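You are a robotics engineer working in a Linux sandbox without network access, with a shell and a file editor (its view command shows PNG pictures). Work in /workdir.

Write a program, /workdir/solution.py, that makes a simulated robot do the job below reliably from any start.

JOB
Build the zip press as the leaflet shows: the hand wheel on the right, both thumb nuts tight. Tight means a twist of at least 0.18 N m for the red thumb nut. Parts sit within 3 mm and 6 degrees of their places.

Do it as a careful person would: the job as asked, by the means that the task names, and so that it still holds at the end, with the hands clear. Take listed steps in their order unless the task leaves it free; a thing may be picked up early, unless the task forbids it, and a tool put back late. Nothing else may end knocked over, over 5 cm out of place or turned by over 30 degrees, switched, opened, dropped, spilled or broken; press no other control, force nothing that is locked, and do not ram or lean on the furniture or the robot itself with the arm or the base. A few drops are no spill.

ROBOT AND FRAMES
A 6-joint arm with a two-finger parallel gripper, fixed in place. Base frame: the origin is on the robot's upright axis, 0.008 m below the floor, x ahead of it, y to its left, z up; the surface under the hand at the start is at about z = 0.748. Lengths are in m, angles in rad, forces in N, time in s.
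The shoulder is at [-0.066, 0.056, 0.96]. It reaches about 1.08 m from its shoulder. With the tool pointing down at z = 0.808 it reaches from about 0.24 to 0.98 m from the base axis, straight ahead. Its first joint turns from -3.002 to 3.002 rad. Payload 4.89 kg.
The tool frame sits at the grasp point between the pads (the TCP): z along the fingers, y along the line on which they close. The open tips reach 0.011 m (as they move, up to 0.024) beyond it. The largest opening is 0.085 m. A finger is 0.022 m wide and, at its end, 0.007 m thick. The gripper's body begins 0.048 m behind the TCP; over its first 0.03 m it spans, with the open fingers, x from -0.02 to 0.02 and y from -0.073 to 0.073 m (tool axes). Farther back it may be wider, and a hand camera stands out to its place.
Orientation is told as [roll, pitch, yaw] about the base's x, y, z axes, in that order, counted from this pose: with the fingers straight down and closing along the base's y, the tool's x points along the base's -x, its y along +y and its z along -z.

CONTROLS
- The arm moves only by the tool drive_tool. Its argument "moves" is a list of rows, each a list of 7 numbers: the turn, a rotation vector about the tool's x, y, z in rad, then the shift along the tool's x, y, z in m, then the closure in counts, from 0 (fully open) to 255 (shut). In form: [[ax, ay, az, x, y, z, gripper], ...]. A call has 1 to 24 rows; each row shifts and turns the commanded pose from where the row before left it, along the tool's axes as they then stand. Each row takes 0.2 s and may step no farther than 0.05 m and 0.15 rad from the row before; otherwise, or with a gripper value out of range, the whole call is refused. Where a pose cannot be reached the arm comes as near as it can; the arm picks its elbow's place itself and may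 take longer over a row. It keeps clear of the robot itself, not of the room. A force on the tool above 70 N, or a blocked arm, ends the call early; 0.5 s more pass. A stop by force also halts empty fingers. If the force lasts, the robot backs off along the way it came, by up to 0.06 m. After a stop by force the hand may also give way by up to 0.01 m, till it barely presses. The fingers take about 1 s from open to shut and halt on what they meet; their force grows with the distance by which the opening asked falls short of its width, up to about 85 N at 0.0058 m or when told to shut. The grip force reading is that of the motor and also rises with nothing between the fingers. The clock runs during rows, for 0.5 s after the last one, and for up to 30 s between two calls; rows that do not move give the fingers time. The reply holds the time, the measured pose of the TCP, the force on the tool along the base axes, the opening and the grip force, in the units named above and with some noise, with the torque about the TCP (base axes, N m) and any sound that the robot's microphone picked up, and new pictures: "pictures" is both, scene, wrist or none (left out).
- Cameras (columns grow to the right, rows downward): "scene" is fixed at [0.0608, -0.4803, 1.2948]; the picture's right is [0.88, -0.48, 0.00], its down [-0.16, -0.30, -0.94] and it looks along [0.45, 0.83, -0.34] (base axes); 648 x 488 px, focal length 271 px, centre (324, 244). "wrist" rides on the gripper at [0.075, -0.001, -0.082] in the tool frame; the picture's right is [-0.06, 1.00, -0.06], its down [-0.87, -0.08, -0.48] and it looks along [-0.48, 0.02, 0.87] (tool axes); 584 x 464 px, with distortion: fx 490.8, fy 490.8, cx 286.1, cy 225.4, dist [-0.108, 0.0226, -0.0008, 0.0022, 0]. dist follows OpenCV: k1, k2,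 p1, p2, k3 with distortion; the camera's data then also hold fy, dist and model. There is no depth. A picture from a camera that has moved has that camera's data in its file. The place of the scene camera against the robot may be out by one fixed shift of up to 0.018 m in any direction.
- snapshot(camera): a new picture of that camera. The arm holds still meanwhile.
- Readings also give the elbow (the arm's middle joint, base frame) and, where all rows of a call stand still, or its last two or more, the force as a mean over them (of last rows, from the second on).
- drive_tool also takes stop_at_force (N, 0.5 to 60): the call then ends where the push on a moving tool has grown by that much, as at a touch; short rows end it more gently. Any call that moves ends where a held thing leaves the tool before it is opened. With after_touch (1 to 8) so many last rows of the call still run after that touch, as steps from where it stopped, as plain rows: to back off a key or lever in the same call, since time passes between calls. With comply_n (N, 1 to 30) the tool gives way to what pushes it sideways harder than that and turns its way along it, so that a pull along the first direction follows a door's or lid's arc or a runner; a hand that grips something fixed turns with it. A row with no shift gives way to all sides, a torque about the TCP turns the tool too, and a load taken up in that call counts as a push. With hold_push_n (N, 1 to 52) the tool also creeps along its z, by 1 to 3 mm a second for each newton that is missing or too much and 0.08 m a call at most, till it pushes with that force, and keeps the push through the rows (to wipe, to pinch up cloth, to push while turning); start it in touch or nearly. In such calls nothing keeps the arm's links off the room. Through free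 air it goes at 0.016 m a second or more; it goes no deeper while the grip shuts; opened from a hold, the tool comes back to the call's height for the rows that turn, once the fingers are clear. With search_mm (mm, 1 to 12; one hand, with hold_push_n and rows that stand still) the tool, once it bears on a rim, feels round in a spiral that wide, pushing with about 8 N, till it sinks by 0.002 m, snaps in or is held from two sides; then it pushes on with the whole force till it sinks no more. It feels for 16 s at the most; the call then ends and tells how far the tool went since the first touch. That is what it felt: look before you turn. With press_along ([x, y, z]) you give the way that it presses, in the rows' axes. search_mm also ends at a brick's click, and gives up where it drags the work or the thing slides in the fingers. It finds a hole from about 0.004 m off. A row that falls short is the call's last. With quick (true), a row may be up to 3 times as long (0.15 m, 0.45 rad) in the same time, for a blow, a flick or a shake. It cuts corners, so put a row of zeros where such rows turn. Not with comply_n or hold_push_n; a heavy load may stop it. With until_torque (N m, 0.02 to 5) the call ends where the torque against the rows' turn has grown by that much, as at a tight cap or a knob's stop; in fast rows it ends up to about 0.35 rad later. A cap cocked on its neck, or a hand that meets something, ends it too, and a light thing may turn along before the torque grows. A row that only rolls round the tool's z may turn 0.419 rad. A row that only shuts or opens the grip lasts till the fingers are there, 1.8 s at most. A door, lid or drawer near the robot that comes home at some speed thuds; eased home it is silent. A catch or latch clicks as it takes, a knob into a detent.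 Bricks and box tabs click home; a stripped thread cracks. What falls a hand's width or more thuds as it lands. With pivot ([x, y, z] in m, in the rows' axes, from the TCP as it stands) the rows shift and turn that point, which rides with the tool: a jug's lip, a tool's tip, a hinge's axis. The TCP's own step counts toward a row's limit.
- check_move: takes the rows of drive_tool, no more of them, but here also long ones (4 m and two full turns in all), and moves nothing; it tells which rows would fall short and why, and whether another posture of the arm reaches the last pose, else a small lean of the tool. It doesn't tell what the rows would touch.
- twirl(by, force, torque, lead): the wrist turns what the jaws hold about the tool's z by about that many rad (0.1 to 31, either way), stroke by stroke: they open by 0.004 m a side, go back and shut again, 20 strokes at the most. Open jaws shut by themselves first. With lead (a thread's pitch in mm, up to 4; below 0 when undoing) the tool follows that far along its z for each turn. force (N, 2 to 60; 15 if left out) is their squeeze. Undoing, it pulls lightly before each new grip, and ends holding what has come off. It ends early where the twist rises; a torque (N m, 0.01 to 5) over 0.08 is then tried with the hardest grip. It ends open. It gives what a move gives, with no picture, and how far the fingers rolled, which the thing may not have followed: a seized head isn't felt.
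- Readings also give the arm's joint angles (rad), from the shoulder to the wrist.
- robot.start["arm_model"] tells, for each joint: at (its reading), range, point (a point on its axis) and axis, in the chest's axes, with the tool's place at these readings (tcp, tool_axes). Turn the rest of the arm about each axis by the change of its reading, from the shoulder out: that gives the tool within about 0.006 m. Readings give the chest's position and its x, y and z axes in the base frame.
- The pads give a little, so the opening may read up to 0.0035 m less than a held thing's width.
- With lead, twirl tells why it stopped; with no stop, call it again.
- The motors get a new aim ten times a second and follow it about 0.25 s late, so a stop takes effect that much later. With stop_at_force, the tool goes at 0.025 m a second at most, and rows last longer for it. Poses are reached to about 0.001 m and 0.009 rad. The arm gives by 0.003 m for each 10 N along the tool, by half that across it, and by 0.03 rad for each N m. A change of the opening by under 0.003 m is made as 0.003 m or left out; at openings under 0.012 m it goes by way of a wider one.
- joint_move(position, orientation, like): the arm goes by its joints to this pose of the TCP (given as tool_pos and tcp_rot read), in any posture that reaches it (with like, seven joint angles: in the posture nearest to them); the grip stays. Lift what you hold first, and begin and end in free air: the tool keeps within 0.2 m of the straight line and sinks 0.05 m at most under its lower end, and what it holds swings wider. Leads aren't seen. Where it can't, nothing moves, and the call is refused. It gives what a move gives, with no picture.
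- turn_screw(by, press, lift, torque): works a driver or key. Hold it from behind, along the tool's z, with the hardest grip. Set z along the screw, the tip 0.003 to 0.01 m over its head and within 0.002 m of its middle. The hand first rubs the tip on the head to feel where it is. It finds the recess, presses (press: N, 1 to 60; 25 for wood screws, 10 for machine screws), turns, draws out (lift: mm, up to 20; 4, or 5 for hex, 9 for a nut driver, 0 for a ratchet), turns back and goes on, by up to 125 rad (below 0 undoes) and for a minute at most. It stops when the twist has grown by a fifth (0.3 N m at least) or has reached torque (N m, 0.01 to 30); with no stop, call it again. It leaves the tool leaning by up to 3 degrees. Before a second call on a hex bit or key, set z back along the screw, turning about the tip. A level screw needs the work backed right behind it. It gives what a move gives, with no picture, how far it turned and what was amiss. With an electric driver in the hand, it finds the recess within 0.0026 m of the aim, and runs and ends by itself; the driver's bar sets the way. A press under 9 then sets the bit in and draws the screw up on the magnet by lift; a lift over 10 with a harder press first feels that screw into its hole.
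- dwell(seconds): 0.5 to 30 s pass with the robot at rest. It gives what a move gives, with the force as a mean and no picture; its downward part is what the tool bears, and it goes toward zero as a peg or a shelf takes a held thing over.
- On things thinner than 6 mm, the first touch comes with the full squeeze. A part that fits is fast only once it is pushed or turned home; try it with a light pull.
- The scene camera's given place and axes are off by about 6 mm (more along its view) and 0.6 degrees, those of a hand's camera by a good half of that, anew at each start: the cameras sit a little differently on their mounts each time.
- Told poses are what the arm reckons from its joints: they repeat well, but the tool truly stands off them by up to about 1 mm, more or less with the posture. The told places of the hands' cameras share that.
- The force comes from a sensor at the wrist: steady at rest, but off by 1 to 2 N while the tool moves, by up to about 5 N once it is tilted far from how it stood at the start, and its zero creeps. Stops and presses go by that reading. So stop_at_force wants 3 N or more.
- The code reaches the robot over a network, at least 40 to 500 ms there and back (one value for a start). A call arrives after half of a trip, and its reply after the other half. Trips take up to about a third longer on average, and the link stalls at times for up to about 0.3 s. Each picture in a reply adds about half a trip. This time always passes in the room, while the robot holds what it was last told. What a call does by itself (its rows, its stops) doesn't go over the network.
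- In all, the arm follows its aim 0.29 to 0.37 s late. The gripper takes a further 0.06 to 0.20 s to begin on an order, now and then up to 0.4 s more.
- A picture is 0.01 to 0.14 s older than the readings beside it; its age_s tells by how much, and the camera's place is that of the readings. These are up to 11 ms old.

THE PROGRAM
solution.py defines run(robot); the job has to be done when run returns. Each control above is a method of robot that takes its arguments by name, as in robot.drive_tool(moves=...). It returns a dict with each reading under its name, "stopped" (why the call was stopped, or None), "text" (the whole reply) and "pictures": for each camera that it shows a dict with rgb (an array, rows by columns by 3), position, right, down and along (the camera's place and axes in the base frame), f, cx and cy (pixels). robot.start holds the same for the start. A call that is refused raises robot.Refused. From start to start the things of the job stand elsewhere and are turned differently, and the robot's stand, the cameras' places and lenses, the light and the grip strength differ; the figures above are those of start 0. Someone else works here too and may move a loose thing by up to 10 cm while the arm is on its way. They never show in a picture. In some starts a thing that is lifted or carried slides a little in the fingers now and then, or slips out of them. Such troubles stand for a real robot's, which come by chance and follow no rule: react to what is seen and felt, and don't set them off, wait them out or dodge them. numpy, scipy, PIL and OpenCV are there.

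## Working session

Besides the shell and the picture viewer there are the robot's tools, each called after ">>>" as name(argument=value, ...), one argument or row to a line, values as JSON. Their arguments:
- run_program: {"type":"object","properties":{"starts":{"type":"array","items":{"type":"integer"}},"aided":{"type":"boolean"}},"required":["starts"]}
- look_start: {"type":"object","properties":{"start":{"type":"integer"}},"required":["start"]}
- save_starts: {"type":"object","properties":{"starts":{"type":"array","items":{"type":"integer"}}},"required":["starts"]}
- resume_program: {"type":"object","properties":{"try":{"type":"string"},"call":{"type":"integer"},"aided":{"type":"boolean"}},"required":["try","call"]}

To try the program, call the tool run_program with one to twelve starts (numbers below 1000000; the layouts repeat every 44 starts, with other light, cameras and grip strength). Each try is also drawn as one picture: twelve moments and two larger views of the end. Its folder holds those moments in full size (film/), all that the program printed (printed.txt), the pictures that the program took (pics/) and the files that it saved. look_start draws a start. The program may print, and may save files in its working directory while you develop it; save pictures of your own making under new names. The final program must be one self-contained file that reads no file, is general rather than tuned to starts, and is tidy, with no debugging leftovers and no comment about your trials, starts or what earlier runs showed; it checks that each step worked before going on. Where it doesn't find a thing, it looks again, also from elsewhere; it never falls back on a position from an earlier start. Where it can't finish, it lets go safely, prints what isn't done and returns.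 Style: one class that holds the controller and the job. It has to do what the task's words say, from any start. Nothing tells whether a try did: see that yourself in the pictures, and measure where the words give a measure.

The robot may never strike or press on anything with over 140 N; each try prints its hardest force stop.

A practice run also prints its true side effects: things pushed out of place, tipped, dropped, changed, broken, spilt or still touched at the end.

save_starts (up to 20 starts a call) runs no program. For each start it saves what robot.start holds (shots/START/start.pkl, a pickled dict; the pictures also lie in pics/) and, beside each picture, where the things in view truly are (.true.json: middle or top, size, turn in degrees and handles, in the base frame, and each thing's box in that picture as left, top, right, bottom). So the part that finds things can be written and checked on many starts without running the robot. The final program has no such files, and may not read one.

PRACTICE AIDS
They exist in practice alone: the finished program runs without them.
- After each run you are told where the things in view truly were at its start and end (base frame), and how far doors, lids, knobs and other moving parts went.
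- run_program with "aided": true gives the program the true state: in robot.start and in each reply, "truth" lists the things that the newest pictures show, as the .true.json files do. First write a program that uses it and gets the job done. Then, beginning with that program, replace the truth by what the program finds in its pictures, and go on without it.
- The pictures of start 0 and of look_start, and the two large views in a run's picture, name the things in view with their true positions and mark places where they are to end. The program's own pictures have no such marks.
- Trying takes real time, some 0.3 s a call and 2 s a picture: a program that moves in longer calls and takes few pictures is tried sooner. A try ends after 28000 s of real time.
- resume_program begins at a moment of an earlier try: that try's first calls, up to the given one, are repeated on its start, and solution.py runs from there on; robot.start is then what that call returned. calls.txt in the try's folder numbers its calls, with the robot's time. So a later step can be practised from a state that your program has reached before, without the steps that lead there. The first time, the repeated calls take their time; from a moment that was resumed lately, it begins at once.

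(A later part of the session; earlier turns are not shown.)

```bash
cd /workdir && cat src/c_vision.py src/d_detect.py src/e_arm.py src/f_kinds.py
```

```text
# ---------------------------------------------------------------- cameras

def told_camera(picture):
    left, _, right = np.linalg.svd(np.c_[picture['right'], picture['down'], picture['along']])
    return pose(picture['position'], left @ right)


def make_view(picture):
    """A picture made ready for measuring. In hsv, its commonest colour, the table's, is a grey of brightness 1."""
    image = cv2.GaussianBlur(np.asarray(picture['rgb'], np.float32), (0, 0), 0.7)
    inside = np.pad(np.ones(np.subtract(image.shape[:2], 10), np.uint8), 5)
    lens = np.array([[picture['f'], 0, picture['cx']], [0, picture.get('fy', picture['f']), picture['cy']], [0, 0, 1]])
    colours = image[:image.shape[0] * 2 // 3:4, ::4].reshape(-1, 3)
    pale = colours.min(1) / (colours.max(1) + 1)
    grey = np.median(colours[pale >= min(0.62, np.quantile(pale, 0.8))], axis=0) + 1
    return Record(image=image, hsv=cv2.cvtColor(image / grey, cv2.COLOR_RGB2HSV), lens=lens,
                  dist=np.array(picture.get('dist', np.zeros(5)), float), told=told_camera(picture),
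                  camera=told_camera(picture), inside=inside, clear=inside,
                  grain=max(0.5, float(np.median(norm(np.diff(image[::4], axis=1))))))


def project(view, points):
    """Pixels of points that are given in the camera's frame."""
    depth = np.maximum(points[..., 2], 1e-3)
    x, y = points[..., 0] / depth, points[..., 1] / depth
    k1, k2, p1, p2, k3 = view.dist
    r2 = np.minimum(x * x + y * y, 1.5)
    radial = 1 + r2 * (k1 + r2 * (k2 + r2 * k3))
    a, b = np.clip(x, -1.2, 1.2), np.clip(y, -1.2, 1.2)
    u = x * radial + 2 * p1 * a * b + p2 * (r2 + 2 * a * a)
    v = y * radial + 2 * p2 * a * b + p1 * (r2 + 2 * b * b)
    return np.stack([view.lens[0, 0] * u + view.lens[0, 2], view.lens[1, 1] * v + view.lens[1, 2]], -1)


def pixels(view, points):
    return project(view, apply(inv(view.camera), points))


def sight(view, spots):
    """Lines of sight (base axes) through pixels."""
    plain = cv2.undistortPoints(np.asarray(spots, float).reshape(-1, 1, 2), view.lens, view.dist).reshape(-1, 2)
    return unit(np.c_[plain, np.ones(len(plain))] @ view.camera[:3, :3].T)


def at_height(view, spots, height):
    ways, eye = sight(view, spots), view.camera[:3, 3]
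    return eye + ways * ((height - eye[2]) / np.minimum(ways[:, 2:], -1e-3))


def sample(image, spots, mode=cv2.INTER_LINEAR):
    spots = np.asarray(spots, np.float32)
    grid = spots.reshape(spots.shape[0], -1, 2)
    return cv2.remap(image, grid, None, mode).reshape(spots.shape[:-1] + image.shape[2:])


def shadowed(shape, points, eye):
    """Which points the shape hides from the eye (all in the shape's frame)."""
    ways = eye - points
    starts = points + unit(ways) * 0.3 * MM
    hidden = np.zeros(len(points), bool)
    for planes in shape.planes:
        height = starts @ planes[:, :3].T + planes[:, 3] + 0.02 * MM
        slope = ways @ planes[:, :3].T
        slope[np.abs(slope) < 1e-12] = 1e-12
        cross = -height / slope
        hidden |= np.where(slope < 0, cross, 0).max(1).clip(0) < np.where(slope > 0, cross, 1).min(1).clip(max=1)
    return hidden


def in_sight(eye, points, others):
    """Which points none of the others, (shape, pose) pairs, hides from the eye."""
    free = np.ones(len(points), bool)
    for shape, place in others:
        free[free] = ~shadowed(shape, apply(inv(place), points[free]), apply(inv(place), eye))
    return free


def in_view(view, points, others=()):
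    free = in_sight(view.camera[:3, 3], points, others)
    if free.any():
        free &= sample(view.clear, pixels(view, points), cv2.INTER_NEAREST) > 0
    return free


def outline(view, solids, place):
    """The pixels that solids cover."""
    mask = np.zeros(view.clear.shape, np.uint8)
    to_camera = inv(view.camera) @ place
    for solid in solids:
        spots = project(view, apply(to_camera, solid)).clip(-4000, 4000)
        cv2.fillConvexPoly(mask, cv2.convexHull(np.round(spots * 16).astype(np.int32)), 1, shift=4)
    return mask


# ---------------------------------------------------------------- fitting a shape's edges to pictures

def edges_facing(shape, eye):
    """Indices of the edge points that an eye sees, and for all points whether they lie on the silhouette."""
    ways = eye - shape.points
    front1, front2 = (ways * shape.n1).sum(1) > 0, (ways * shape.n2).sum(1) > 0
    index = np.flatnonzero((front1 != front2) | (front1 & shape.sharp))
    return index[~shadowed(shape, shape.points[index], eye)], front1 != front2


def visible_edges(view, shape, place, others=()):
    index, rim = edges_facing(shape, apply(inv(place), view.camera[:3, 3]))
    index = index[in_view(view, apply(place, shape.points[index]), others)]
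    return index, rim[index]


def edge_offsets(view, spots, normals, reach):
    """For each spot, the offset along its normal of the likeliest edge in the picture, and that edge's contrast."""
    steps = np.arange(-reach - 1.5, reach + 1.6, 0.5)
    line = spots[:, None] + steps[None, :, None] * normals[:, None]
    aside = (normals[:, ::-1] * [1, -1])[:, None]
    colour = sum(sample(view.image, line + k * aside) for k in (-1.2, 0, 1.2)) / 3
    slope = norm(colour[:, 2:] - colour[:, :-2])
    before, here, after = slope[:, :-2], slope[:, 1:-1], slope[:, 2:]
    steps = steps[2:-2]
    merit = np.sqrt(here) * ((here >= before) & (here > after)) * np.exp(-(steps / reach) ** 2)
    best = (np.arange(len(spots)), merit.argmax(1))
    bend = np.minimum(before[best] - 2 * here[best] + after[best], -1e-9)
    offset = steps[best[1]] + np.clip(0.25 * (before[best] - after[best]) / bend, -0.25, 0.25)
    return offset, here[best] * (merit[best] > 0) / view.grain


def edge_terms(view, shape, place, seen, reach):
    """Residuals (px), weights and their derivatives by the shape's pose and scale and by the camera's pose."""
    index, rim = seen
    to_camera = inv(view.camera) @ place
    own = shape.points[index]
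    points = apply(to_camera, own)
    spots = project(view, points)
    slopes = np.stack([project(view, points + 1e-6 * axis) - spots for axis in (X, Y, Z)], -1) * 1e6
    tangents = np.einsum('nij,nj->ni', slopes, shape.along[index] @ to_camera[:3, :3].T)
    normals = unit(tangents[:, ::-1] * [1, -1])
    offset, contrast = edge_offsets(view, spots, normals, reach)
    pull = np.einsum('ni,nij->nj', normals, slopes)
    own_pull = pull @ to_camera[:3, :3]
    length = np.minimum(norm(tangents) / norm(pull), 1) * np.where(rim, 1, 0.5)
    found = np.clip((contrast - 2) / 4, 0, 1)
    return Record(offset=offset, length=length, found=found, spots=spots, normals=normals,
                  weight=length * found / (1 + (offset / (0.35 * reach)) ** 2) ** 2,
                  by_pose=np.c_[own_pull, np.cross(own, own_pull), (own_pull * own).sum(1)],
                  by_camera=-np.c_[pull, np.cross(points, pull)])


def agreement(terms):
    """The share of a shape's visible edges that the pictures show where they should be."""
    total = sum(t.length.sum() for t in terms)
    return sum((t.length * t.found * np.exp(-t.offset ** 2)).sum() for t in terms) / max(total, 10)


def nudge(step):
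    return pose(step[:3], rot(step[3:6]))


def measure(views, shape, place, reach, others=()):
    seen = [(view, visible_edges(view, shape, place, others)) for view in views]
    return [edge_terms(view, shape, place, edges, reach) for view, edges in seen if len(edges[0]) > 3]


def fit(views, shape, place, spread, reaches, others=(), axes=np.eye(3)):
    """Moves a shape till its edges lie on those in the views; gives its pose and how well they agree.

    spread tells how far it may be off along and about the given axes; reaches, how far to look (px) in each round.
    """
    total, stiffness = np.zeros(6), np.diag(1 / np.maximum(spread, 1e-7) ** 2)
    for reach in reaches:
        seen = [(view, visible_edges(view, shape, place, others)) for view in views]
        for _ in range(2):
            basis = np.kron(np.eye(2), place[:3, :3].T @ axes)
            normal, side = stiffness.copy(), -stiffness @ total
            for view, edges in seen:
                if len(edges[0]) > 3:
                    terms = edge_terms(view, shape, place, edges, reach)
                    slopes = terms.by_pose[:, :6] @ basis
                    normal += slopes.T @ (slopes * terms.weight[:, None])
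                    side += slopes.T @ (terms.weight * terms.offset)
            step = np.linalg.solve(normal, side)
            total, place = total + step, place @ nudge(basis @ step)
    return place, agreement(measure(views, shape, place, 2, others))


# ---------------------------------------------------------------- finding things: outline and colour, seen from above

def coloured(view, colour):
    """The pixels within ranges of hue (degrees), saturation and brightness."""
    (h0, h1), (s0, s1), (v0, v1) = colour
    h, s, v = view.hsv.transpose(2, 0, 1)
    return (((h - h0) % 360 <= h1 - h0) & (s >= s0) & (s <= s1) & (v >= v0) & (v <= v1)).astype(np.uint8)


def level_grid(place, xs, ys, cell):
    """Points, a cell apart, on a level rectangle in the axes of a pose."""
    x, y = np.meshgrid(np.arange(*xs, cell), np.arange(*ys, cell))
    return Record(points=apply(place, np.dstack([x, y, 0 * x])), axes=place[:3, :3], cell=cell)


def from_above(views, points, colour):
    """What the views show, on average, at a grid's points: the edges' direction (two layers) and a colour."""
    total, count = np.zeros((3, *points.shape[:2]), np.float32), np.zeros(points.shape[:2], np.float32)
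    for view in views:
        spots = pixels(view, points)
        valid = cv2.erode(sample(view.clear, spots, cv2.INTER_NEAREST), np.ones((3, 3), np.uint8))
        image = np.log(sample(view.image, spots) + 20)
        gx, gy = cv2.Sobel(image, -1, 1, 0), cv2.Sobel(image, -1, 0, 1)
        strength = (gx * gx + gy * gy).sum(-1) + 0.1
        total += valid * np.array([(gx * gx - gy * gy).sum(-1) / strength, 2 * (gx * gy).sum(-1) / strength,
                                   sample(coloured(view, colour), spots, cv2.INTER_NEAREST)])
        count += valid
    return total / np.maximum(count, 1)


def top_outline(shape, stance):
    """The height at which a shape shows the most level edges from above, and the indices of their points."""
    index = edges_facing(shape, apply(inv(stance), 100 * Z))[0]
    index = index[np.abs(shape.along[index] @ stance[2, :3]) < 0.5]
    heights = apply(stance, shape.points[index])[:, 2]
    together = np.abs(heights - heights[:, None]) < 6 * MM
    chosen = together[np.argmax(together.sum(1) - heights)]
    return heights[chosen].mean(), index[chosen]


def stencil(shape, tinted, index, place, cell):
    """The layers that from_above would give for a shape alone, each scaled to a sum of one."""
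    half = int(norm(apply(place, np.vstack([shape.points[index], *tinted]))[:, :2]).max() / cell) + 3
    layers = np.zeros((3, 2 * half + 1, 2 * half + 1), np.float32)
    columns, rows = np.round(apply(place, shape.points[index])[:, :2] / cell + half).astype(int).T
    across = 2 * heading(place[:3, :3] @ shape.along[index].T) + np.pi
    np.add.at(layers[0], (rows, columns), np.cos(across) / len(index))
    np.add.at(layers[1], (rows, columns), np.sin(across) / len(index))
    for solid in tinted:
        corners = np.round(apply(place, solid)[:, :2] / cell + half).astype(np.int32)
        cv2.fillConvexPoly(layers[2], cv2.convexHull(corners), 1)
    layers[2] /= layers[2].sum()
    return layers


def headings(kind, shape, stance):
    """The turns about the upright that are worth telling apart."""
    step = min(6 * MM / norm(shape.points - shape.points.mean(0)).max(), 15 * DEG)
    span = kind.span / (kind.turns if abs(stance[2, 2]) > 0.99 else 1)
    count = max(1, round(span / step))
    return (np.arange(count) - count // 2) * span / count


def candidates(views, kind, shape, stances, grid):
    """Yields, from the likeliest spot of a grid on, the poses in which a shape might lie at that spot."""
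    maps, poses, groups = [], [], []
    for stance in stances:
        height, index = top_outline(shape, stance)
        layers = [cv2.GaussianBlur(layer, (0, 0), 1.5 * MM / grid.cell)
                  for layer in from_above(views, grid.points + Z * height, kind.colour)]
        middle, first = apply(stance, shape.points[index]).mean(0) * [1, 1, 0], len(poses)
        for angle in headings(kind, shape, stance):
            poses.append(turned(Z * angle) @ pose(-middle) @ stance)
            patterns = stencil(shape, shape.solids[kind.tinted], index, poses[-1], grid.cell)
            a, b, colour = (cv2.filter2D(layer, -1, pattern, borderType=cv2.BORDER_CONSTANT)
                            for layer, pattern in zip(layers, patterns))
            maps.append(((a + b + 0.1) * colour).ravel())
        groups.append(np.arange(first, len(poses)))
    maps, points = np.array(maps), grid.points.reshape(-1, 3)
    best = maps.max(0)
    while best.max() > 0.18:
        away = norm(points - points[best.argmax()])
        near = np.flatnonzero(away < 8 * MM)
        chosen = [k for group in groups for k in group[np.argsort(-maps[np.ix_(group, near)].max(1))[:4]]]
        yield [pose(points[near[maps[k, near].argmax()]], grid.axes) @ poses[k] for k in chosen]
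        best[away < 20 * MM] = 0


def inner_points(solids, place):
    """A few points well inside each solid."""
    return apply(place, np.vstack([(solid[::len(solid) // 16 * 2 + 1] + solid.mean(0)) / 2 for solid in solids]))


def best_views(views, points, others, count):
    """The views that show points best."""
    merits = np.array([in_view(view, points, others).mean() ** 2 / norm(view.camera[:3, 3] - points[0])
                       for view in views])
    return [views[k] for k in np.argsort(-merits)[:count] if merits[k] > 0]


def colour_share(views, colour, points, others):
    """The share of points that the views show in a colour."""
    hits = [sample(coloured(view, colour), pixels(view, points), cv2.INTER_NEAREST)[in_view(view, points, others)]
            for view in views]
    return sum(map(np.sum, hits)) / max(sum(map(len, hits)), 1)


def coloured_areas(views, grid, colour, narrowest):
    """The grid points of each connected area of a colour, without what is narrower than so many metres."""
    mask = (from_above(views, grid.points, colour)[2] > 0.7).astype(np.uint8)
    size = round(narrowest / grid.cell / 2) * 2 + 1
    count, labels = cv2.connectedComponents(cv2.morphologyEx(mask, cv2.MORPH_OPEN, np.ones((size, size), np.uint8)))
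    return [grid.points[labels == k] for k in range(1, count)]


# ---------------------------------------------------------------- the arm's kinematics (elbow up, wrist down)

def read_arm(start):
    """Link lengths and joint ranges from the robot's own model."""
    model = start['arm_model']
    points, axes = np.array(model['point']), np.array(model['axis'])
    across = np.eye(3) - np.outer(axes[1], axes[1])
    return Record(base=start['chest position'] + points[0], upper=norm(across @ (points[3] - points[1])),
                  fore=norm(across @ (points[4] - points[3])), offset=(points[6] - points[0]) @ axes[1],
                  wrist=abs((points[6] - points[5]) @ axes[5]), hand=(model['tcp'] - points[5]) @ axes[6],
                  limits=np.delete(model['range'], 2, axis=0))


def arm_at(arm, joints):
    """The tool's pose at these joint angles, and points along the forearm and the wrist."""
    q1, q2, q3, q4, q5, q6 = joints
    out, wrist = flat(q1), rot(Z * q1) @ rot(Y * (q2 + q3 - q4))
    axes = wrist @ rot(X * (np.pi / 2 - q5)) @ DOWN @ rot(Z * q6)
    elbow = arm.base + arm.upper * (out * np.sin(q2) + Z * np.cos(q2))
    first = elbow + arm.fore * (out * np.sin(q2 + q3) + Z * np.cos(q2 + q3))
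    second = first + arm.offset * wrist[:, 1]
    return (pose(second + arm.wrist * wrist[:, 0] + arm.hand * axes[:, 2], axes),
            np.vstack([np.linspace(elbow, first, 9), np.linspace(first, second, 4)]))


def joints_for(arm, tool, spare=1.0):
    """The joint angles for a tool pose, or None unless it is reached with some room to spare."""
    centre = tool[:3, 3] - arm.hand * tool[:3, 2] - arm.base
    if norm(centre[:2]) < 0.2 + 0.08 * spare:
        return None
    q1 = heading(centre) - np.arcsin(arm.offset / norm(centre[:2]))
    out, aside = flat(q1), flat(q1 + np.pi / 2)
    link = unit(np.cross(tool[:3, 2], aside))
    far, high = (centre - arm.wrist * link) @ out, (centre - arm.wrist * link)[2]
    span = np.hypot(far, high)
    if not 0.17 + 0.05 * spare < span < arm.upper + arm.fore - 0.005 * spare:
        return None
    q3 = np.arccos((span ** 2 - arm.upper ** 2 - arm.fore ** 2) / (2 * arm.upper * arm.fore))
    q2 = np.arctan2(far, high) - np.arctan2(arm.fore * np.sin(q3), arm.upper + arm.fore * np.cos(q3))
    joints = np.array([q1, q2, q3, q2 + q3 + np.arctan2(link[2], link @ out), np.arccos(tool[:3, 2] @ aside),
                       np.arctan2(link @ tool[:3, 1], -link @ tool[:3, 0])])
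    inside = np.all((joints > arm.limits[:, 0] + 0.1 * spare) & (joints < arm.limits[:, 1] - 0.1 * spare))
    return joints if inside and np.sin(joints[4]) > 0.4 * spare else None


def closure_for(opening):
    return float(np.clip(round(255 * (1 - opening / FULL_OPENING)), 0, 255))


# ---------------------------------------------------------------- the things of the job

def make_kind(label, solids, step, colour, tinted=slice(None), turns=2, span=2 * np.pi, ups=(Z,), pinches=(),
              tilt=0, lean=5):
    """What is known of a kind of thing.

    colour is that of its tinted solids. It looks the same so many turns round its z, and may be found turned within
    span. ups are its own directions that can point up as it lies. The hand may be tilted by tilt degrees as it fits
    the thing, and may lean sideways by lean degrees as it takes it.
    """
    return Record(label=label, solids=solids, step=step, colour=colour, tinted=tinted, turns=turns, span=span,
                  ups=ups, pinches=pinches, tilt=tilt * DEG, lean=lean)


def make_pinch(middle, axis, width, depths, cost=0.0):
    """A way to hold a thing: the jaws close along an axis on a width, their tips a depth beyond its middle (mm)."""
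    return Record(middle=np.array(middle) * MM, axis=axis, width=width * MM, depths=np.array(depths) * MM, cost=cost)


ANY_HUE = (0, 360)
STRONG_COLOUR = (ANY_HUE, (0.3, 1), (0.15, 9))
ROLLER_PINCHES = [make_pinch((x, 0, 0), Y, 29.4, (9,), abs(x - 4) / 40) for x in (4, 25, -20)]
KINDS = {
    'frame': make_kind('press frame', frame_solids(), 3, ((100, 200), (0.2, 1), (0.1, 9)), turns=1),
    'leaflet': make_kind('leaflet', leaflet_solids(), 10, (ANY_HUE, (0, 1), (0, 9)), turns=1, span=60 * DEG),
    'tumbler': make_kind('tumbler', tumbler_solids(), 4, (ANY_HUE, (0, 0.3), (0, 9)), turns=24),
    'rest': make_kind('roller rest', rest_solids(), 4, STRONG_COLOUR),
    'block': make_kind('bearing block', block_solids(), 1.5, ((195, 250), (0.3, 1), (0.1, 9)),
                       ups=(Z, X, Y, -Z), tilt=22,
                       pinches=[make_pinch((0, 0, 15), X, 20.8, (0, -2.5, -5)),
                                make_pinch((0, 0, 15), Y, 29, (3, -1), 0.5)]),
    'silver': make_kind('drive roller', roller_solids(True), 2.5, (ANY_HUE, (0, 0.45), (0, 0.62)), slice(2, 3),
                        turns=1, ups=((7.3, 0, 137),), tilt=32, pinches=ROLLER_PINCHES),
    'orange': make_kind('rubber roller', roller_solids(False), 2.5, ((-5, 35), (0.42, 1), (0.35, 9)), slice(1),
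                        tilt=32, pinches=ROLLER_PINCHES),
    'bridge': make_kind('bridge plate', bridge_solids(), 2.5, ((30, 65), (0.45, 1), (0.4, 9)), slice(1),
                        ups=(Z, -Z), tilt=32,
                        pinches=[make_pinch((x, 0, 15.5), Y, 50, (9,), abs(x) / 40) for x in (0, 18, 34, 55)]),
    'nut': make_kind('thumb nut', nut_solids(), 1.5, ((-25, 22), (0.42, 1), (0.2, 9)), slice(1), turns=24,
                     ups=(Z, (6, 0, 5.5), X, -Z), tilt=3, pinches=[make_pinch((0, 0, 11), Y, 26, (7, 3, 0))]),
    'shelf': make_kind('feed shelf', shelf_solids(), 2.5, (ANY_HUE, (0, 0.27), (0.45, 9)), slice(1),
                       ups=(Z, (34, 0, 9), (0, 34, 5), -Z), tilt=8, lean=0,
                       pinches=[make_pinch((RAIL_X * side, -10, SHELF_TOP), X, 3.2, (4,)) for side in SIDES]
                       + [make_pinch((x, 0, 36), Y, 50, (9, 2), 1 + x / 40) for x in (0, 28)]
                       + [make_pinch((0, y, 12), X, 72, (6, 0), 2) for y in (0, 12)]),
}
PARTS = ('bridge', 'orange', 'silver', 'shelf', 'block', 'block', 'block', 'block', 'nut', 'nut')

FULL_OPENING = 0.085
TABLE_GUESS = 0.745
WORK_X, WORK_Y = (-0.62, 0.62), (-0.38, 0.44)
LINK_RADIUS = 0.07
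APPROACH = 0.055
STEEPEST_TILT = 58 * DEG
PITCH, TIGHTENING_TORQUE = 1 * MM, 0.3
```

```bash
cd /workdir && cat src/g_control.py
```

```text
class ZipPressBuilder:
    """Drives the robot and builds the press. A step that goes wrong raises RuntimeError and is tried anew."""

    def __init__(self, robot):
        self.robot = robot
        self.arm = read_arm(robot.start)
        self.take_readings(robot.start)
        self.aim, self.aim_checks = self.tool.copy(), 1
        self.closure = closure_for(self.width)
        self.told_mount = inv(self.tool) @ told_camera(robot.start['pictures']['wrist'])
        self.mount_error = np.eye(4)
        self.shapes = {name: make_shape(kind.solids, kind.step) for name, kind in KINDS.items()}
        self.scale, self.frame, self.table = 1.0, None, TABLE_GUESS
        self.things, self.held, self.hold, self.bad_poses = [], None, None, []

    # ------------------------------------------------------------ what stands where

    def add_thing(self, name, place=None, shape=None, loose=False):
        thing = Record(name=name, kind=KINDS.get(name), shape=shape or self.shapes[name], place=place, last=place,
                       loose=loose, rest=None)
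        self.things.append(thing)
        return thing

    def around(self, point, radius, *leave_out):
        """The things that come within a radius of a point."""
        return [thing for thing in self.things if thing.place is not None
                and not any(thing is other for other in leave_out)
                and norm(thing.shape.points[::9] - apply(inv(thing.place), point)).min() < radius]

    def screens(self, point, *leave_out):
        """The shapes and poses of the things that may hide a point."""
        return [(thing.shape, thing.place) for thing in self.around(point, 0.12, *leave_out)]

    def room_for(self, shape, place, enough, *leave_out):
        """The clearance between a shape and all things, or enough if it is more."""
        reach = norm(np.ptp(shape.points, axis=0)) / 2 + enough + 0.03
        for thing in self.around(centre(shape, place), reach + 0.1, *leave_out):
            if -lowest(thing.shape, -thing.place) + enough > lowest(shape, place):
                enough = room_between(shape, place, thing.shape, thing.place, enough)
        return enough

    def room(self, tool, width, *leave_out, enough=0.01):
        """The fingers' clearance at a tool pose; below 0 also where the rest of the robot has none or can't reach."""
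        joints = joints_for(self.arm, tool)
        if joints is None:
            return -1
        links = arm_at(self.arm, joints)[1]
        if min(lowest(fingers_at(width), tool) - 1.5 * MM, lowest(hand_shape(), tool) - 8 * MM,
               links[:, 2].min() - LINK_RADIUS) < self.table:
            return -1
        if self.frame is not None:
            x, y, _ = apply(inv(self.frame) @ tool, hand_shape().points).T
            if x.min() < WORK_X[0] or x.max() > WORK_X[1] or y.max() > WORK_Y[1]:
                return -1
        for thing in self.around(links[-3], 0.3):
            if distance(thing.shape, apply(inv(thing.place), links)).min() < LINK_RADIUS:
                return -1
        return min(self.room_for(fingers_at(width), tool, enough, *leave_out),
                   self.room_for(hand_shape(), tool, enough + 5 * MM, *leave_out) - 5 * MM)

    # ------------------------------------------------------------ moving

    def take_readings(self, reply):
        self.tool = pose(reply['tool_pos'], Rotation.from_euler('xyz', reply['tcp_rot']).as_matrix() @ DOWN)
        self.width, self.reply = reply['gripper_width'], reply

    def reset_aim(self):
        """Takes the commanded pose from the readings, after a call that ended at a place of its own."""
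        self.aim, self.aim_checks = self.tool.copy(), 1

    def drive(self, goals, pace, **options):
        """Moves through tool poses in straight lines, pace metres a row; tells whether it got to the end."""
        rows, here = [], self.aim
        for goal in goals:
            for there in steps(here, goal, pace):
                step, here = inv(here) @ there, there
                rows.append([*rotvec(step[:3, :3]), *step[:3, 3], self.closure])
        for first in range(0, len(rows), 24):
            self.take_readings(self.robot.drive_tool(moves=np.array(rows[first:first + 24]).tolist(), **options))
            if self.reply['stopped'] or 'out of reach' in self.reply['text']:
                self.reset_aim()
                return False
        off, askew = gap(here, self.tool)
        if off > 0.01 or askew > 0.06:
            self.reset_aim()
            return False
        self.aim = here
        if not options:
            self.aim_checks += 1
            error = inv(here) @ self.tool
            self.aim = here @ nudge(np.r_[error[:3, 3], rotvec(error[:3, :3])] / min(self.aim_checks, 5))
        return True

    def move(self, goals, pace=0.045, **options):
        if not self.drive(goals, pace, **options):
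            self.bad_poses.append(goals[-1])
            raise RuntimeError(f"a move ended early ({self.reply['stopped'] or 'it fell short'})")

    def set_jaws(self, opening):
        self.closure = closure_for(opening)
        self.take_readings(self.robot.drive_tool(moves=[[0, 0, 0, 0, 0, 0, self.closure]]))

    def raised(self, tool, height):
        """The nearest tool pose in reach that keeps the hand and its load at least so high over the table."""
        bottom = min(lowest(fingers_at(0), tool), lowest(fingers_at(FULL_OPENING), tool), lowest(hand_shape(), tool),
                     lowest(self.held.shape, tool @ self.hold) if self.held else np.inf)
        inward = unit((self.arm.base - tool[:3, 3]) * [1, 1, 0])
        for shift in np.arange(0, 0.2, 0.005):
            lifted = pose(Z * max(self.table + height - bottom, 0) + inward * shift) @ tool
            if joints_for(self.arm, lifted) is not None:
                return lifted
        return pose(Z * max(self.table + height - bottom, 0)) @ tool

    def route(self, goal):
        """Tool poses that lead to a goal: up, over everything on the way, and down. None if there is no such way."""
        width = self.width if self.held else max(self.width, FULL_OPENING * (1 - self.closure / 255))

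        def room(tool):
            load = self.room_for(self.held.shape, tool @ self.hold, 0.02) if self.held else 1
            return min(load, self.room(tool, width, enough=0.02))

        first_room, last_room = room(self.aim), room(goal)
        for height in (0.12, 0.17, 0.24, 0.33):
            ends = [self.raised(tool, height) for tool in (self.aim, goal)]
            first, last = (joints_for(self.arm, tool, 0) for tool in ends)
            if first is None or last is None:
                continue
            count = int(max(gap(*ends)[0] / 0.036, np.abs(last - first).max() / 0.12)) + 2
            over = [self.raised(arm_at(self.arm, joints)[0], height) for joints in np.linspace(first, last, count)]
            legs = ((over[1:], 0.015), (steps(self.aim, ends[0], 0.02), min(first_room, 0.01) - MM),
                    (steps(ends[1], goal, 0.02), min(last_room, 0.01) - MM))
            if all(room(tool) > least for leg, least in legs for tool in leg):
                return over + [goal]
        return None

    def travel(self, goal):
        route = self.route(goal)
        if route is None:
            self.bad_poses.append(goal)
            raise RuntimeError('there is no free way for the hand')
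        self.move(route)

    def distrust(self, *tools):
        """A cost for tool poses near those where something went wrong before."""
        gaps = [gap(tool, bad) for tool in tools for bad in self.bad_poses]
        return sum(off < 0.008 and askew < 0.1 for off, askew in gaps)

    # ------------------------------------------------------------ looking

    def look(self):
        """A picture from the wrist, with the fingers masked out."""
        view = make_view(self.robot.snapshot(camera='wrist')['pictures']['wrist'])
        view.tool, view.width = view.told @ inv(self.told_mount), self.width
        self.place_camera(view)
        return view

    def place_camera(self, view):
        view.camera = view.told @ self.mount_error
        fingers = outline(view, fingers_at(view.width).solids, view.tool)
        view.clear = view.inside & (1 - cv2.dilate(fingers, np.ones((13, 13), np.uint8)))

    def look_at(self, points, away, dip, way=None, screens=()):
        """A picture of points from so far away, dipped and headed as nearly as may be as asked (default: outward)."""
        points = np.atleast_2d(points)
        target, options = points.mean(0), []
        way = heading(target - self.arm.base) if way is None else way
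        for turn, slope in product(np.arange(-180, 180, 30) * DEG, np.arange(40, 91, 10) * DEG):
            along, right = flat(way + turn) * np.cos(slope) - Z * np.sin(slope), flat(way + turn + np.pi / 2)
            camera = pose(target - along * away, np.c_[right, np.cross(along, right), along])
            tool = camera @ inv(self.told_mount @ self.mount_error)
            if joints_for(self.arm, tool) is not None:
                hidden = 1 - in_sight(camera[:3, 3], points, screens).mean()
                options.append((0.5 * abs(turn) + abs(slope - dip * DEG) + 4 * hidden + self.distrust(tool), tool))
        self.closure = 0
        for _, tool in sorted(options, key=lambda option: option[0]):
            if self.room(tool, FULL_OPENING, enough=0.03) > 0.025 and (route := self.route(tool)):
                self.move(route)
                return self.look()
        return None

    def resize(self, factor):
        self.scale *= factor
        for name in {'frame', 'rest', *PARTS}:
            self.shapes[name] = scaled(self.shapes[name], factor)

    def find_frame(self):
        """Looks down on the green patches that the scene camera shows, then all round, till the frame is seen."""
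        kind, shape = KINDS['frame'], self.shapes['frame']
        foot = np.r_[self.arm.base[:2], self.table]
        scene = make_view(self.robot.snapshot(camera='scene')['pictures']['scene'])
        areas = coloured_areas([scene], level_grid(pose(foot + 0.015 * Z), (-1, 1), (-1, 1), 0.005), kind.colour, 0.02)
        areas.sort(key=lambda area: abs(np.log(len(area) * 0.005 ** 2 / 0.03)))
        spots = [area.mean(0) for area in areas if 0.3 < norm(area.mean(0) - foot) < 0.95][:3]
        for spot in spots + [foot + 0.65 * flat(angle * DEG) for angle in (35, 0, 70, -30)]:
            view = self.look_at(spot, 0.5, 75)
            grid = level_grid(pose(np.r_[spot[:2], self.table]), (-0.35, 0.35), (-0.35, 0.35), 0.003)
            for poses in islice(candidates([view] if view else [], kind, shape, [np.eye(4)], grid), 2):
                poses += [place @ pose(-0.04 * Y, rot(Z * np.pi)) for place in poses]
                place, match = max((fit([view], shape, place, [0.02, 0.02, 0.02, 0, 0, 0.2], (12, 9, 6, 4, 3))
                                    for place in poses), key=lambda result: result[1])
                if match > 0.48 and in_view(view, apply(place, shape.points)).mean() > 0.7:
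                    eye = view.camera[:3, 3]
                    factor = (eye[2] - self.table) / (eye[2] - place[2, 3])
                    self.frame = pose(eye + factor * (place[:3, 3] - eye), place[:3, :3])
                    self.resize(factor)
                    return view
        raise RuntimeError('the press frame is nowhere to be seen')

    def calibrate(self, views):
        """Fits the frame's pose and size together with the wrist camera's true seat."""
        stiffness = np.diag(1 / np.r_[[0.005] * 3, [0.01] * 3, [1] * 3, 1e-7, 1e-7, 1, 1] ** 2)
        total = np.zeros(13)
        for reach in (12, 12, 9, 9, 6, 6, 4, 4, 3, 3, 2, 2, 2):
            normal, side = stiffness.copy(), -stiffness @ total
            for terms in measure(views, self.shapes['frame'], self.frame, reach):
                slopes = np.c_[terms.by_camera, terms.by_pose]
                normal += slopes.T @ (slopes * terms.weight[:, None])
                side += slopes.T @ (terms.weight * terms.offset)
            step = np.linalg.solve(normal, side)
            total += step
            self.mount_error, self.frame = self.mount_error @ nudge(step[:6]), self.frame @ nudge(step[6:12])
            self.resize(1 + step[12])
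            for view in views:
                self.place_camera(view)
        if agreement(measure(views, self.shapes['frame'], self.frame, 2)) < 0.45:
            raise RuntimeError("the pictures of the frame don't agree")
        self.table = self.frame[2, 3]

    def overview(self, turn=0):
        """Pictures of the whole work area from high up."""
        spots = [apply(self.frame, (x, y, 0)) for k, x in enumerate((-0.36, -0.12, 0.12, 0.36))
                 for y in (0.23, 0.03, -0.17)[::(-1) ** k]]
        if norm(spots[-1] - self.tool[:3, 3]) < norm(spots[0] - self.tool[:3, 3]):
            spots.reverse()
        return [view for spot in spots
                if (view := self.look_at(spot, 0.55, 80, heading(spot - self.arm.base) + turn * DEG))]

    def find_fixtures(self, views):
        """Enters the frame, the leaflet and any big coloured thing, such as a carton, as what to keep clear of."""
        self.things = []
        self.add_thing('frame', self.frame)
        grid, fits = level_grid(self.frame, WORK_X, (0.06, WORK_Y[1]), 0.003), [(None, 0, None)]
        for poses in islice(candidates(views, KINDS['leaflet'], self.shapes['leaflet'], [np.eye(4)], grid), 2):
            shown = best_views(views, apply(poses[0], self.shapes['leaflet'].points), (), 6)
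            for size, shift in product(np.arange(0.9, 1.12, 0.02), (-0.02, 0, 0.02)):
                shape, guess = scaled(self.shapes['leaflet'], size), poses[0] @ pose(X * shift)
                fits.append((*fit(shown, shape, guess, [0.03, 0.03, 0, 0, 0, 0.05], (12, 5, 2)), shape))
        place, match, shape = max(fits, key=lambda result: result[1])
        if match > 0.35:
            self.add_thing('leaflet', place, shape)
        for area in coloured_areas(views, level_grid(self.frame, WORK_X, WORK_Y, 0.004), STRONG_COLOUR, 0.09):
            if norm(area - self.frame[:3, 3]).min() > 0.03:
                corners = (area[ConvexHull(area[:, :2]).vertices] - area.mean(0)) / MM
                solid = np.vstack([corners + shift for shift in box((-10, 10), (-10, 10), (0, 220))])
                self.add_thing('carton', pose(area.mean(0)), make_shape([solid], 15))

    def survey(self):
        """Calibrates the camera on the frame and finds all that stands around it."""
        self.things, self.frame, self.mount_error = [], None, np.eye(4)
        views = [self.find_frame()] + self.overview()
        self.calibrate(views)
        self.find_fixtures(views)
        back = heading(self.frame[:3, 1])
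        close = [self.look_at(apply(self.frame, (x, y, 0.05)), 0.26, dip, back + way * DEG)
                 for x, y, way, dip in ((0, 0.03, -90, 60), (0, -0.02, 0, 90), (0.05, 0.02, 0, 50),
                                        (-0.02, -0.04, 75, 60), (0, -0.02, 150, 70))]
        self.calibrate(views + [view for view in close if view])
        self.things[0].place = self.frame
        for name in (*PARTS, 'tumbler'):
            self.find(self.add_thing(name, loose=True), views, level_grid(self.frame, WORK_X, WORK_Y, 0.002), 1)
        return True

    def grid_about(self, point, radius):
        return level_grid(pose(np.r_[point[:2], self.table]), (-radius, radius), (-radius, radius), 0.002)

    def stances(self, thing):
        """The ways in which a thing can lie, the usual one first."""
        on_rest = [pose(Z * AXLE_ON_REST * MM * self.scale)] if thing.name in ('silver', 'orange') else []
        return on_rest + [standing(thing.shape, up) for up in thing.kind.ups]

    def match(self, thing, views, guesses, spread=(0.005, 0.005, 0, 0, 0, 0.2)):
        """The pose, near one of the guesses, in which the views show a thing best, and how well they do."""
        screens = self.screens(centre(thing.shape, guesses[0]), thing)
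        views = best_views(views, inner_points(thing.shape.solids, guesses[0]), screens, 3)
        spread = np.multiply(spread, [1] * 5 + [thing.kind.turns < 3 or len(guesses) > 1])
        place, match = max((fit(views, thing.shape, guess, spread, (6, 4, 2), screens) for guess in guesses),
                           key=lambda result: result[1])
        points = inner_points(thing.shape.solids[thing.kind.tinted], place)
        return place, match * min(1, colour_share(views, thing.kind.colour, points, screens) / 0.6)

    def find(self, thing, views, grid, stances=None):
        """Seeks a thing on a grid, in so many of its stances, and enters its place; tells whether it is there."""
        thing.place = None
        spots = candidates(views, thing.kind, thing.shape, self.stances(thing)[:stances], grid)
        free = ([guess for guess in guesses if self.is_vacant(thing, guess)] for guesses in islice(spots, 40))
        for guesses in islice(filter(None, free), 5):
            place, match = self.match(thing, views, guesses)
            if match > 0.46 and self.is_vacant(thing, place):
                thing.place = thing.last = place
                rest = pose(-Z * AXLE_ON_REST * MM * self.scale) @ place
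                if thing.name in ('silver', 'orange') and abs(rest[2, 3] - self.table) < MM:
                    thing.rest = thing.rest or self.add_thing('rest')
                    thing.rest.place = rest
                return True
        return False

    def is_vacant(self, thing, place):
        """Whether a thing could lie at a pose without being inside another."""
        points = inner_points(thing.shape.solids, place)
        return all(np.mean(distance(other.shape, apply(inv(other.place), points)) < 0) < 0.1
                   for other in self.around(points[0], 0.2, thing, thing.rest))

    def seek(self, thing):
        """Looks for a thing that has gone: from three sides where it was last, then over the whole table."""
        thing.place = None
        if thing.last is not None:
            spot = np.r_[centre(thing.shape, thing.last)[:2], self.table]
            outward = heading(spot - self.arm.base)
            views = [self.look_at(spot, 0.4, dip, outward + turn * DEG) for turn, dip in ((-70, 70), (0, 90), (70, 70))]
            if self.find(thing, [view for view in views if view], self.grid_about(spot, 0.22)):
                return True
        grid = level_grid(self.frame, WORK_X, WORK_Y, 0.0025)
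        return any(self.find(thing, self.overview(turn), grid) for turn in (0, 60))

    def check_others(self, view, part):
        """Seeks the loose things that a view should show and doesn't."""
        for thing in self.around(part.place[:3, 3], 0.15, part):
            points = inner_points(thing.shape.solids, thing.place)
            if thing.loose and in_view(view, points, self.screens(points[0], thing)).all():
                if self.match(thing, [view], [thing.place])[1] < 0.3:
                    self.seek(thing)

    def locate(self, part, way=None):
        """Measures a loose part from close by; if it has gone, seeks it first."""
        for _ in range(3):
            if part.place is None and not self.seek(part):
                break
            points = inner_points(part.shape.solids, part.place)
            view = self.look_at(points, 0.25, 70, way, self.screens(points[0], part))
            if view is None:
                return
            if self.find(part, [view], self.grid_about(points.mean(0), 0.13)):
                if norm(inner_points(part.shape.solids, part.place).mean(0) - points.mean(0)) < 0.03:
                    self.check_others(view, part)
                    return
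        raise RuntimeError(f'the {part.kind.label} is nowhere to be seen')
```

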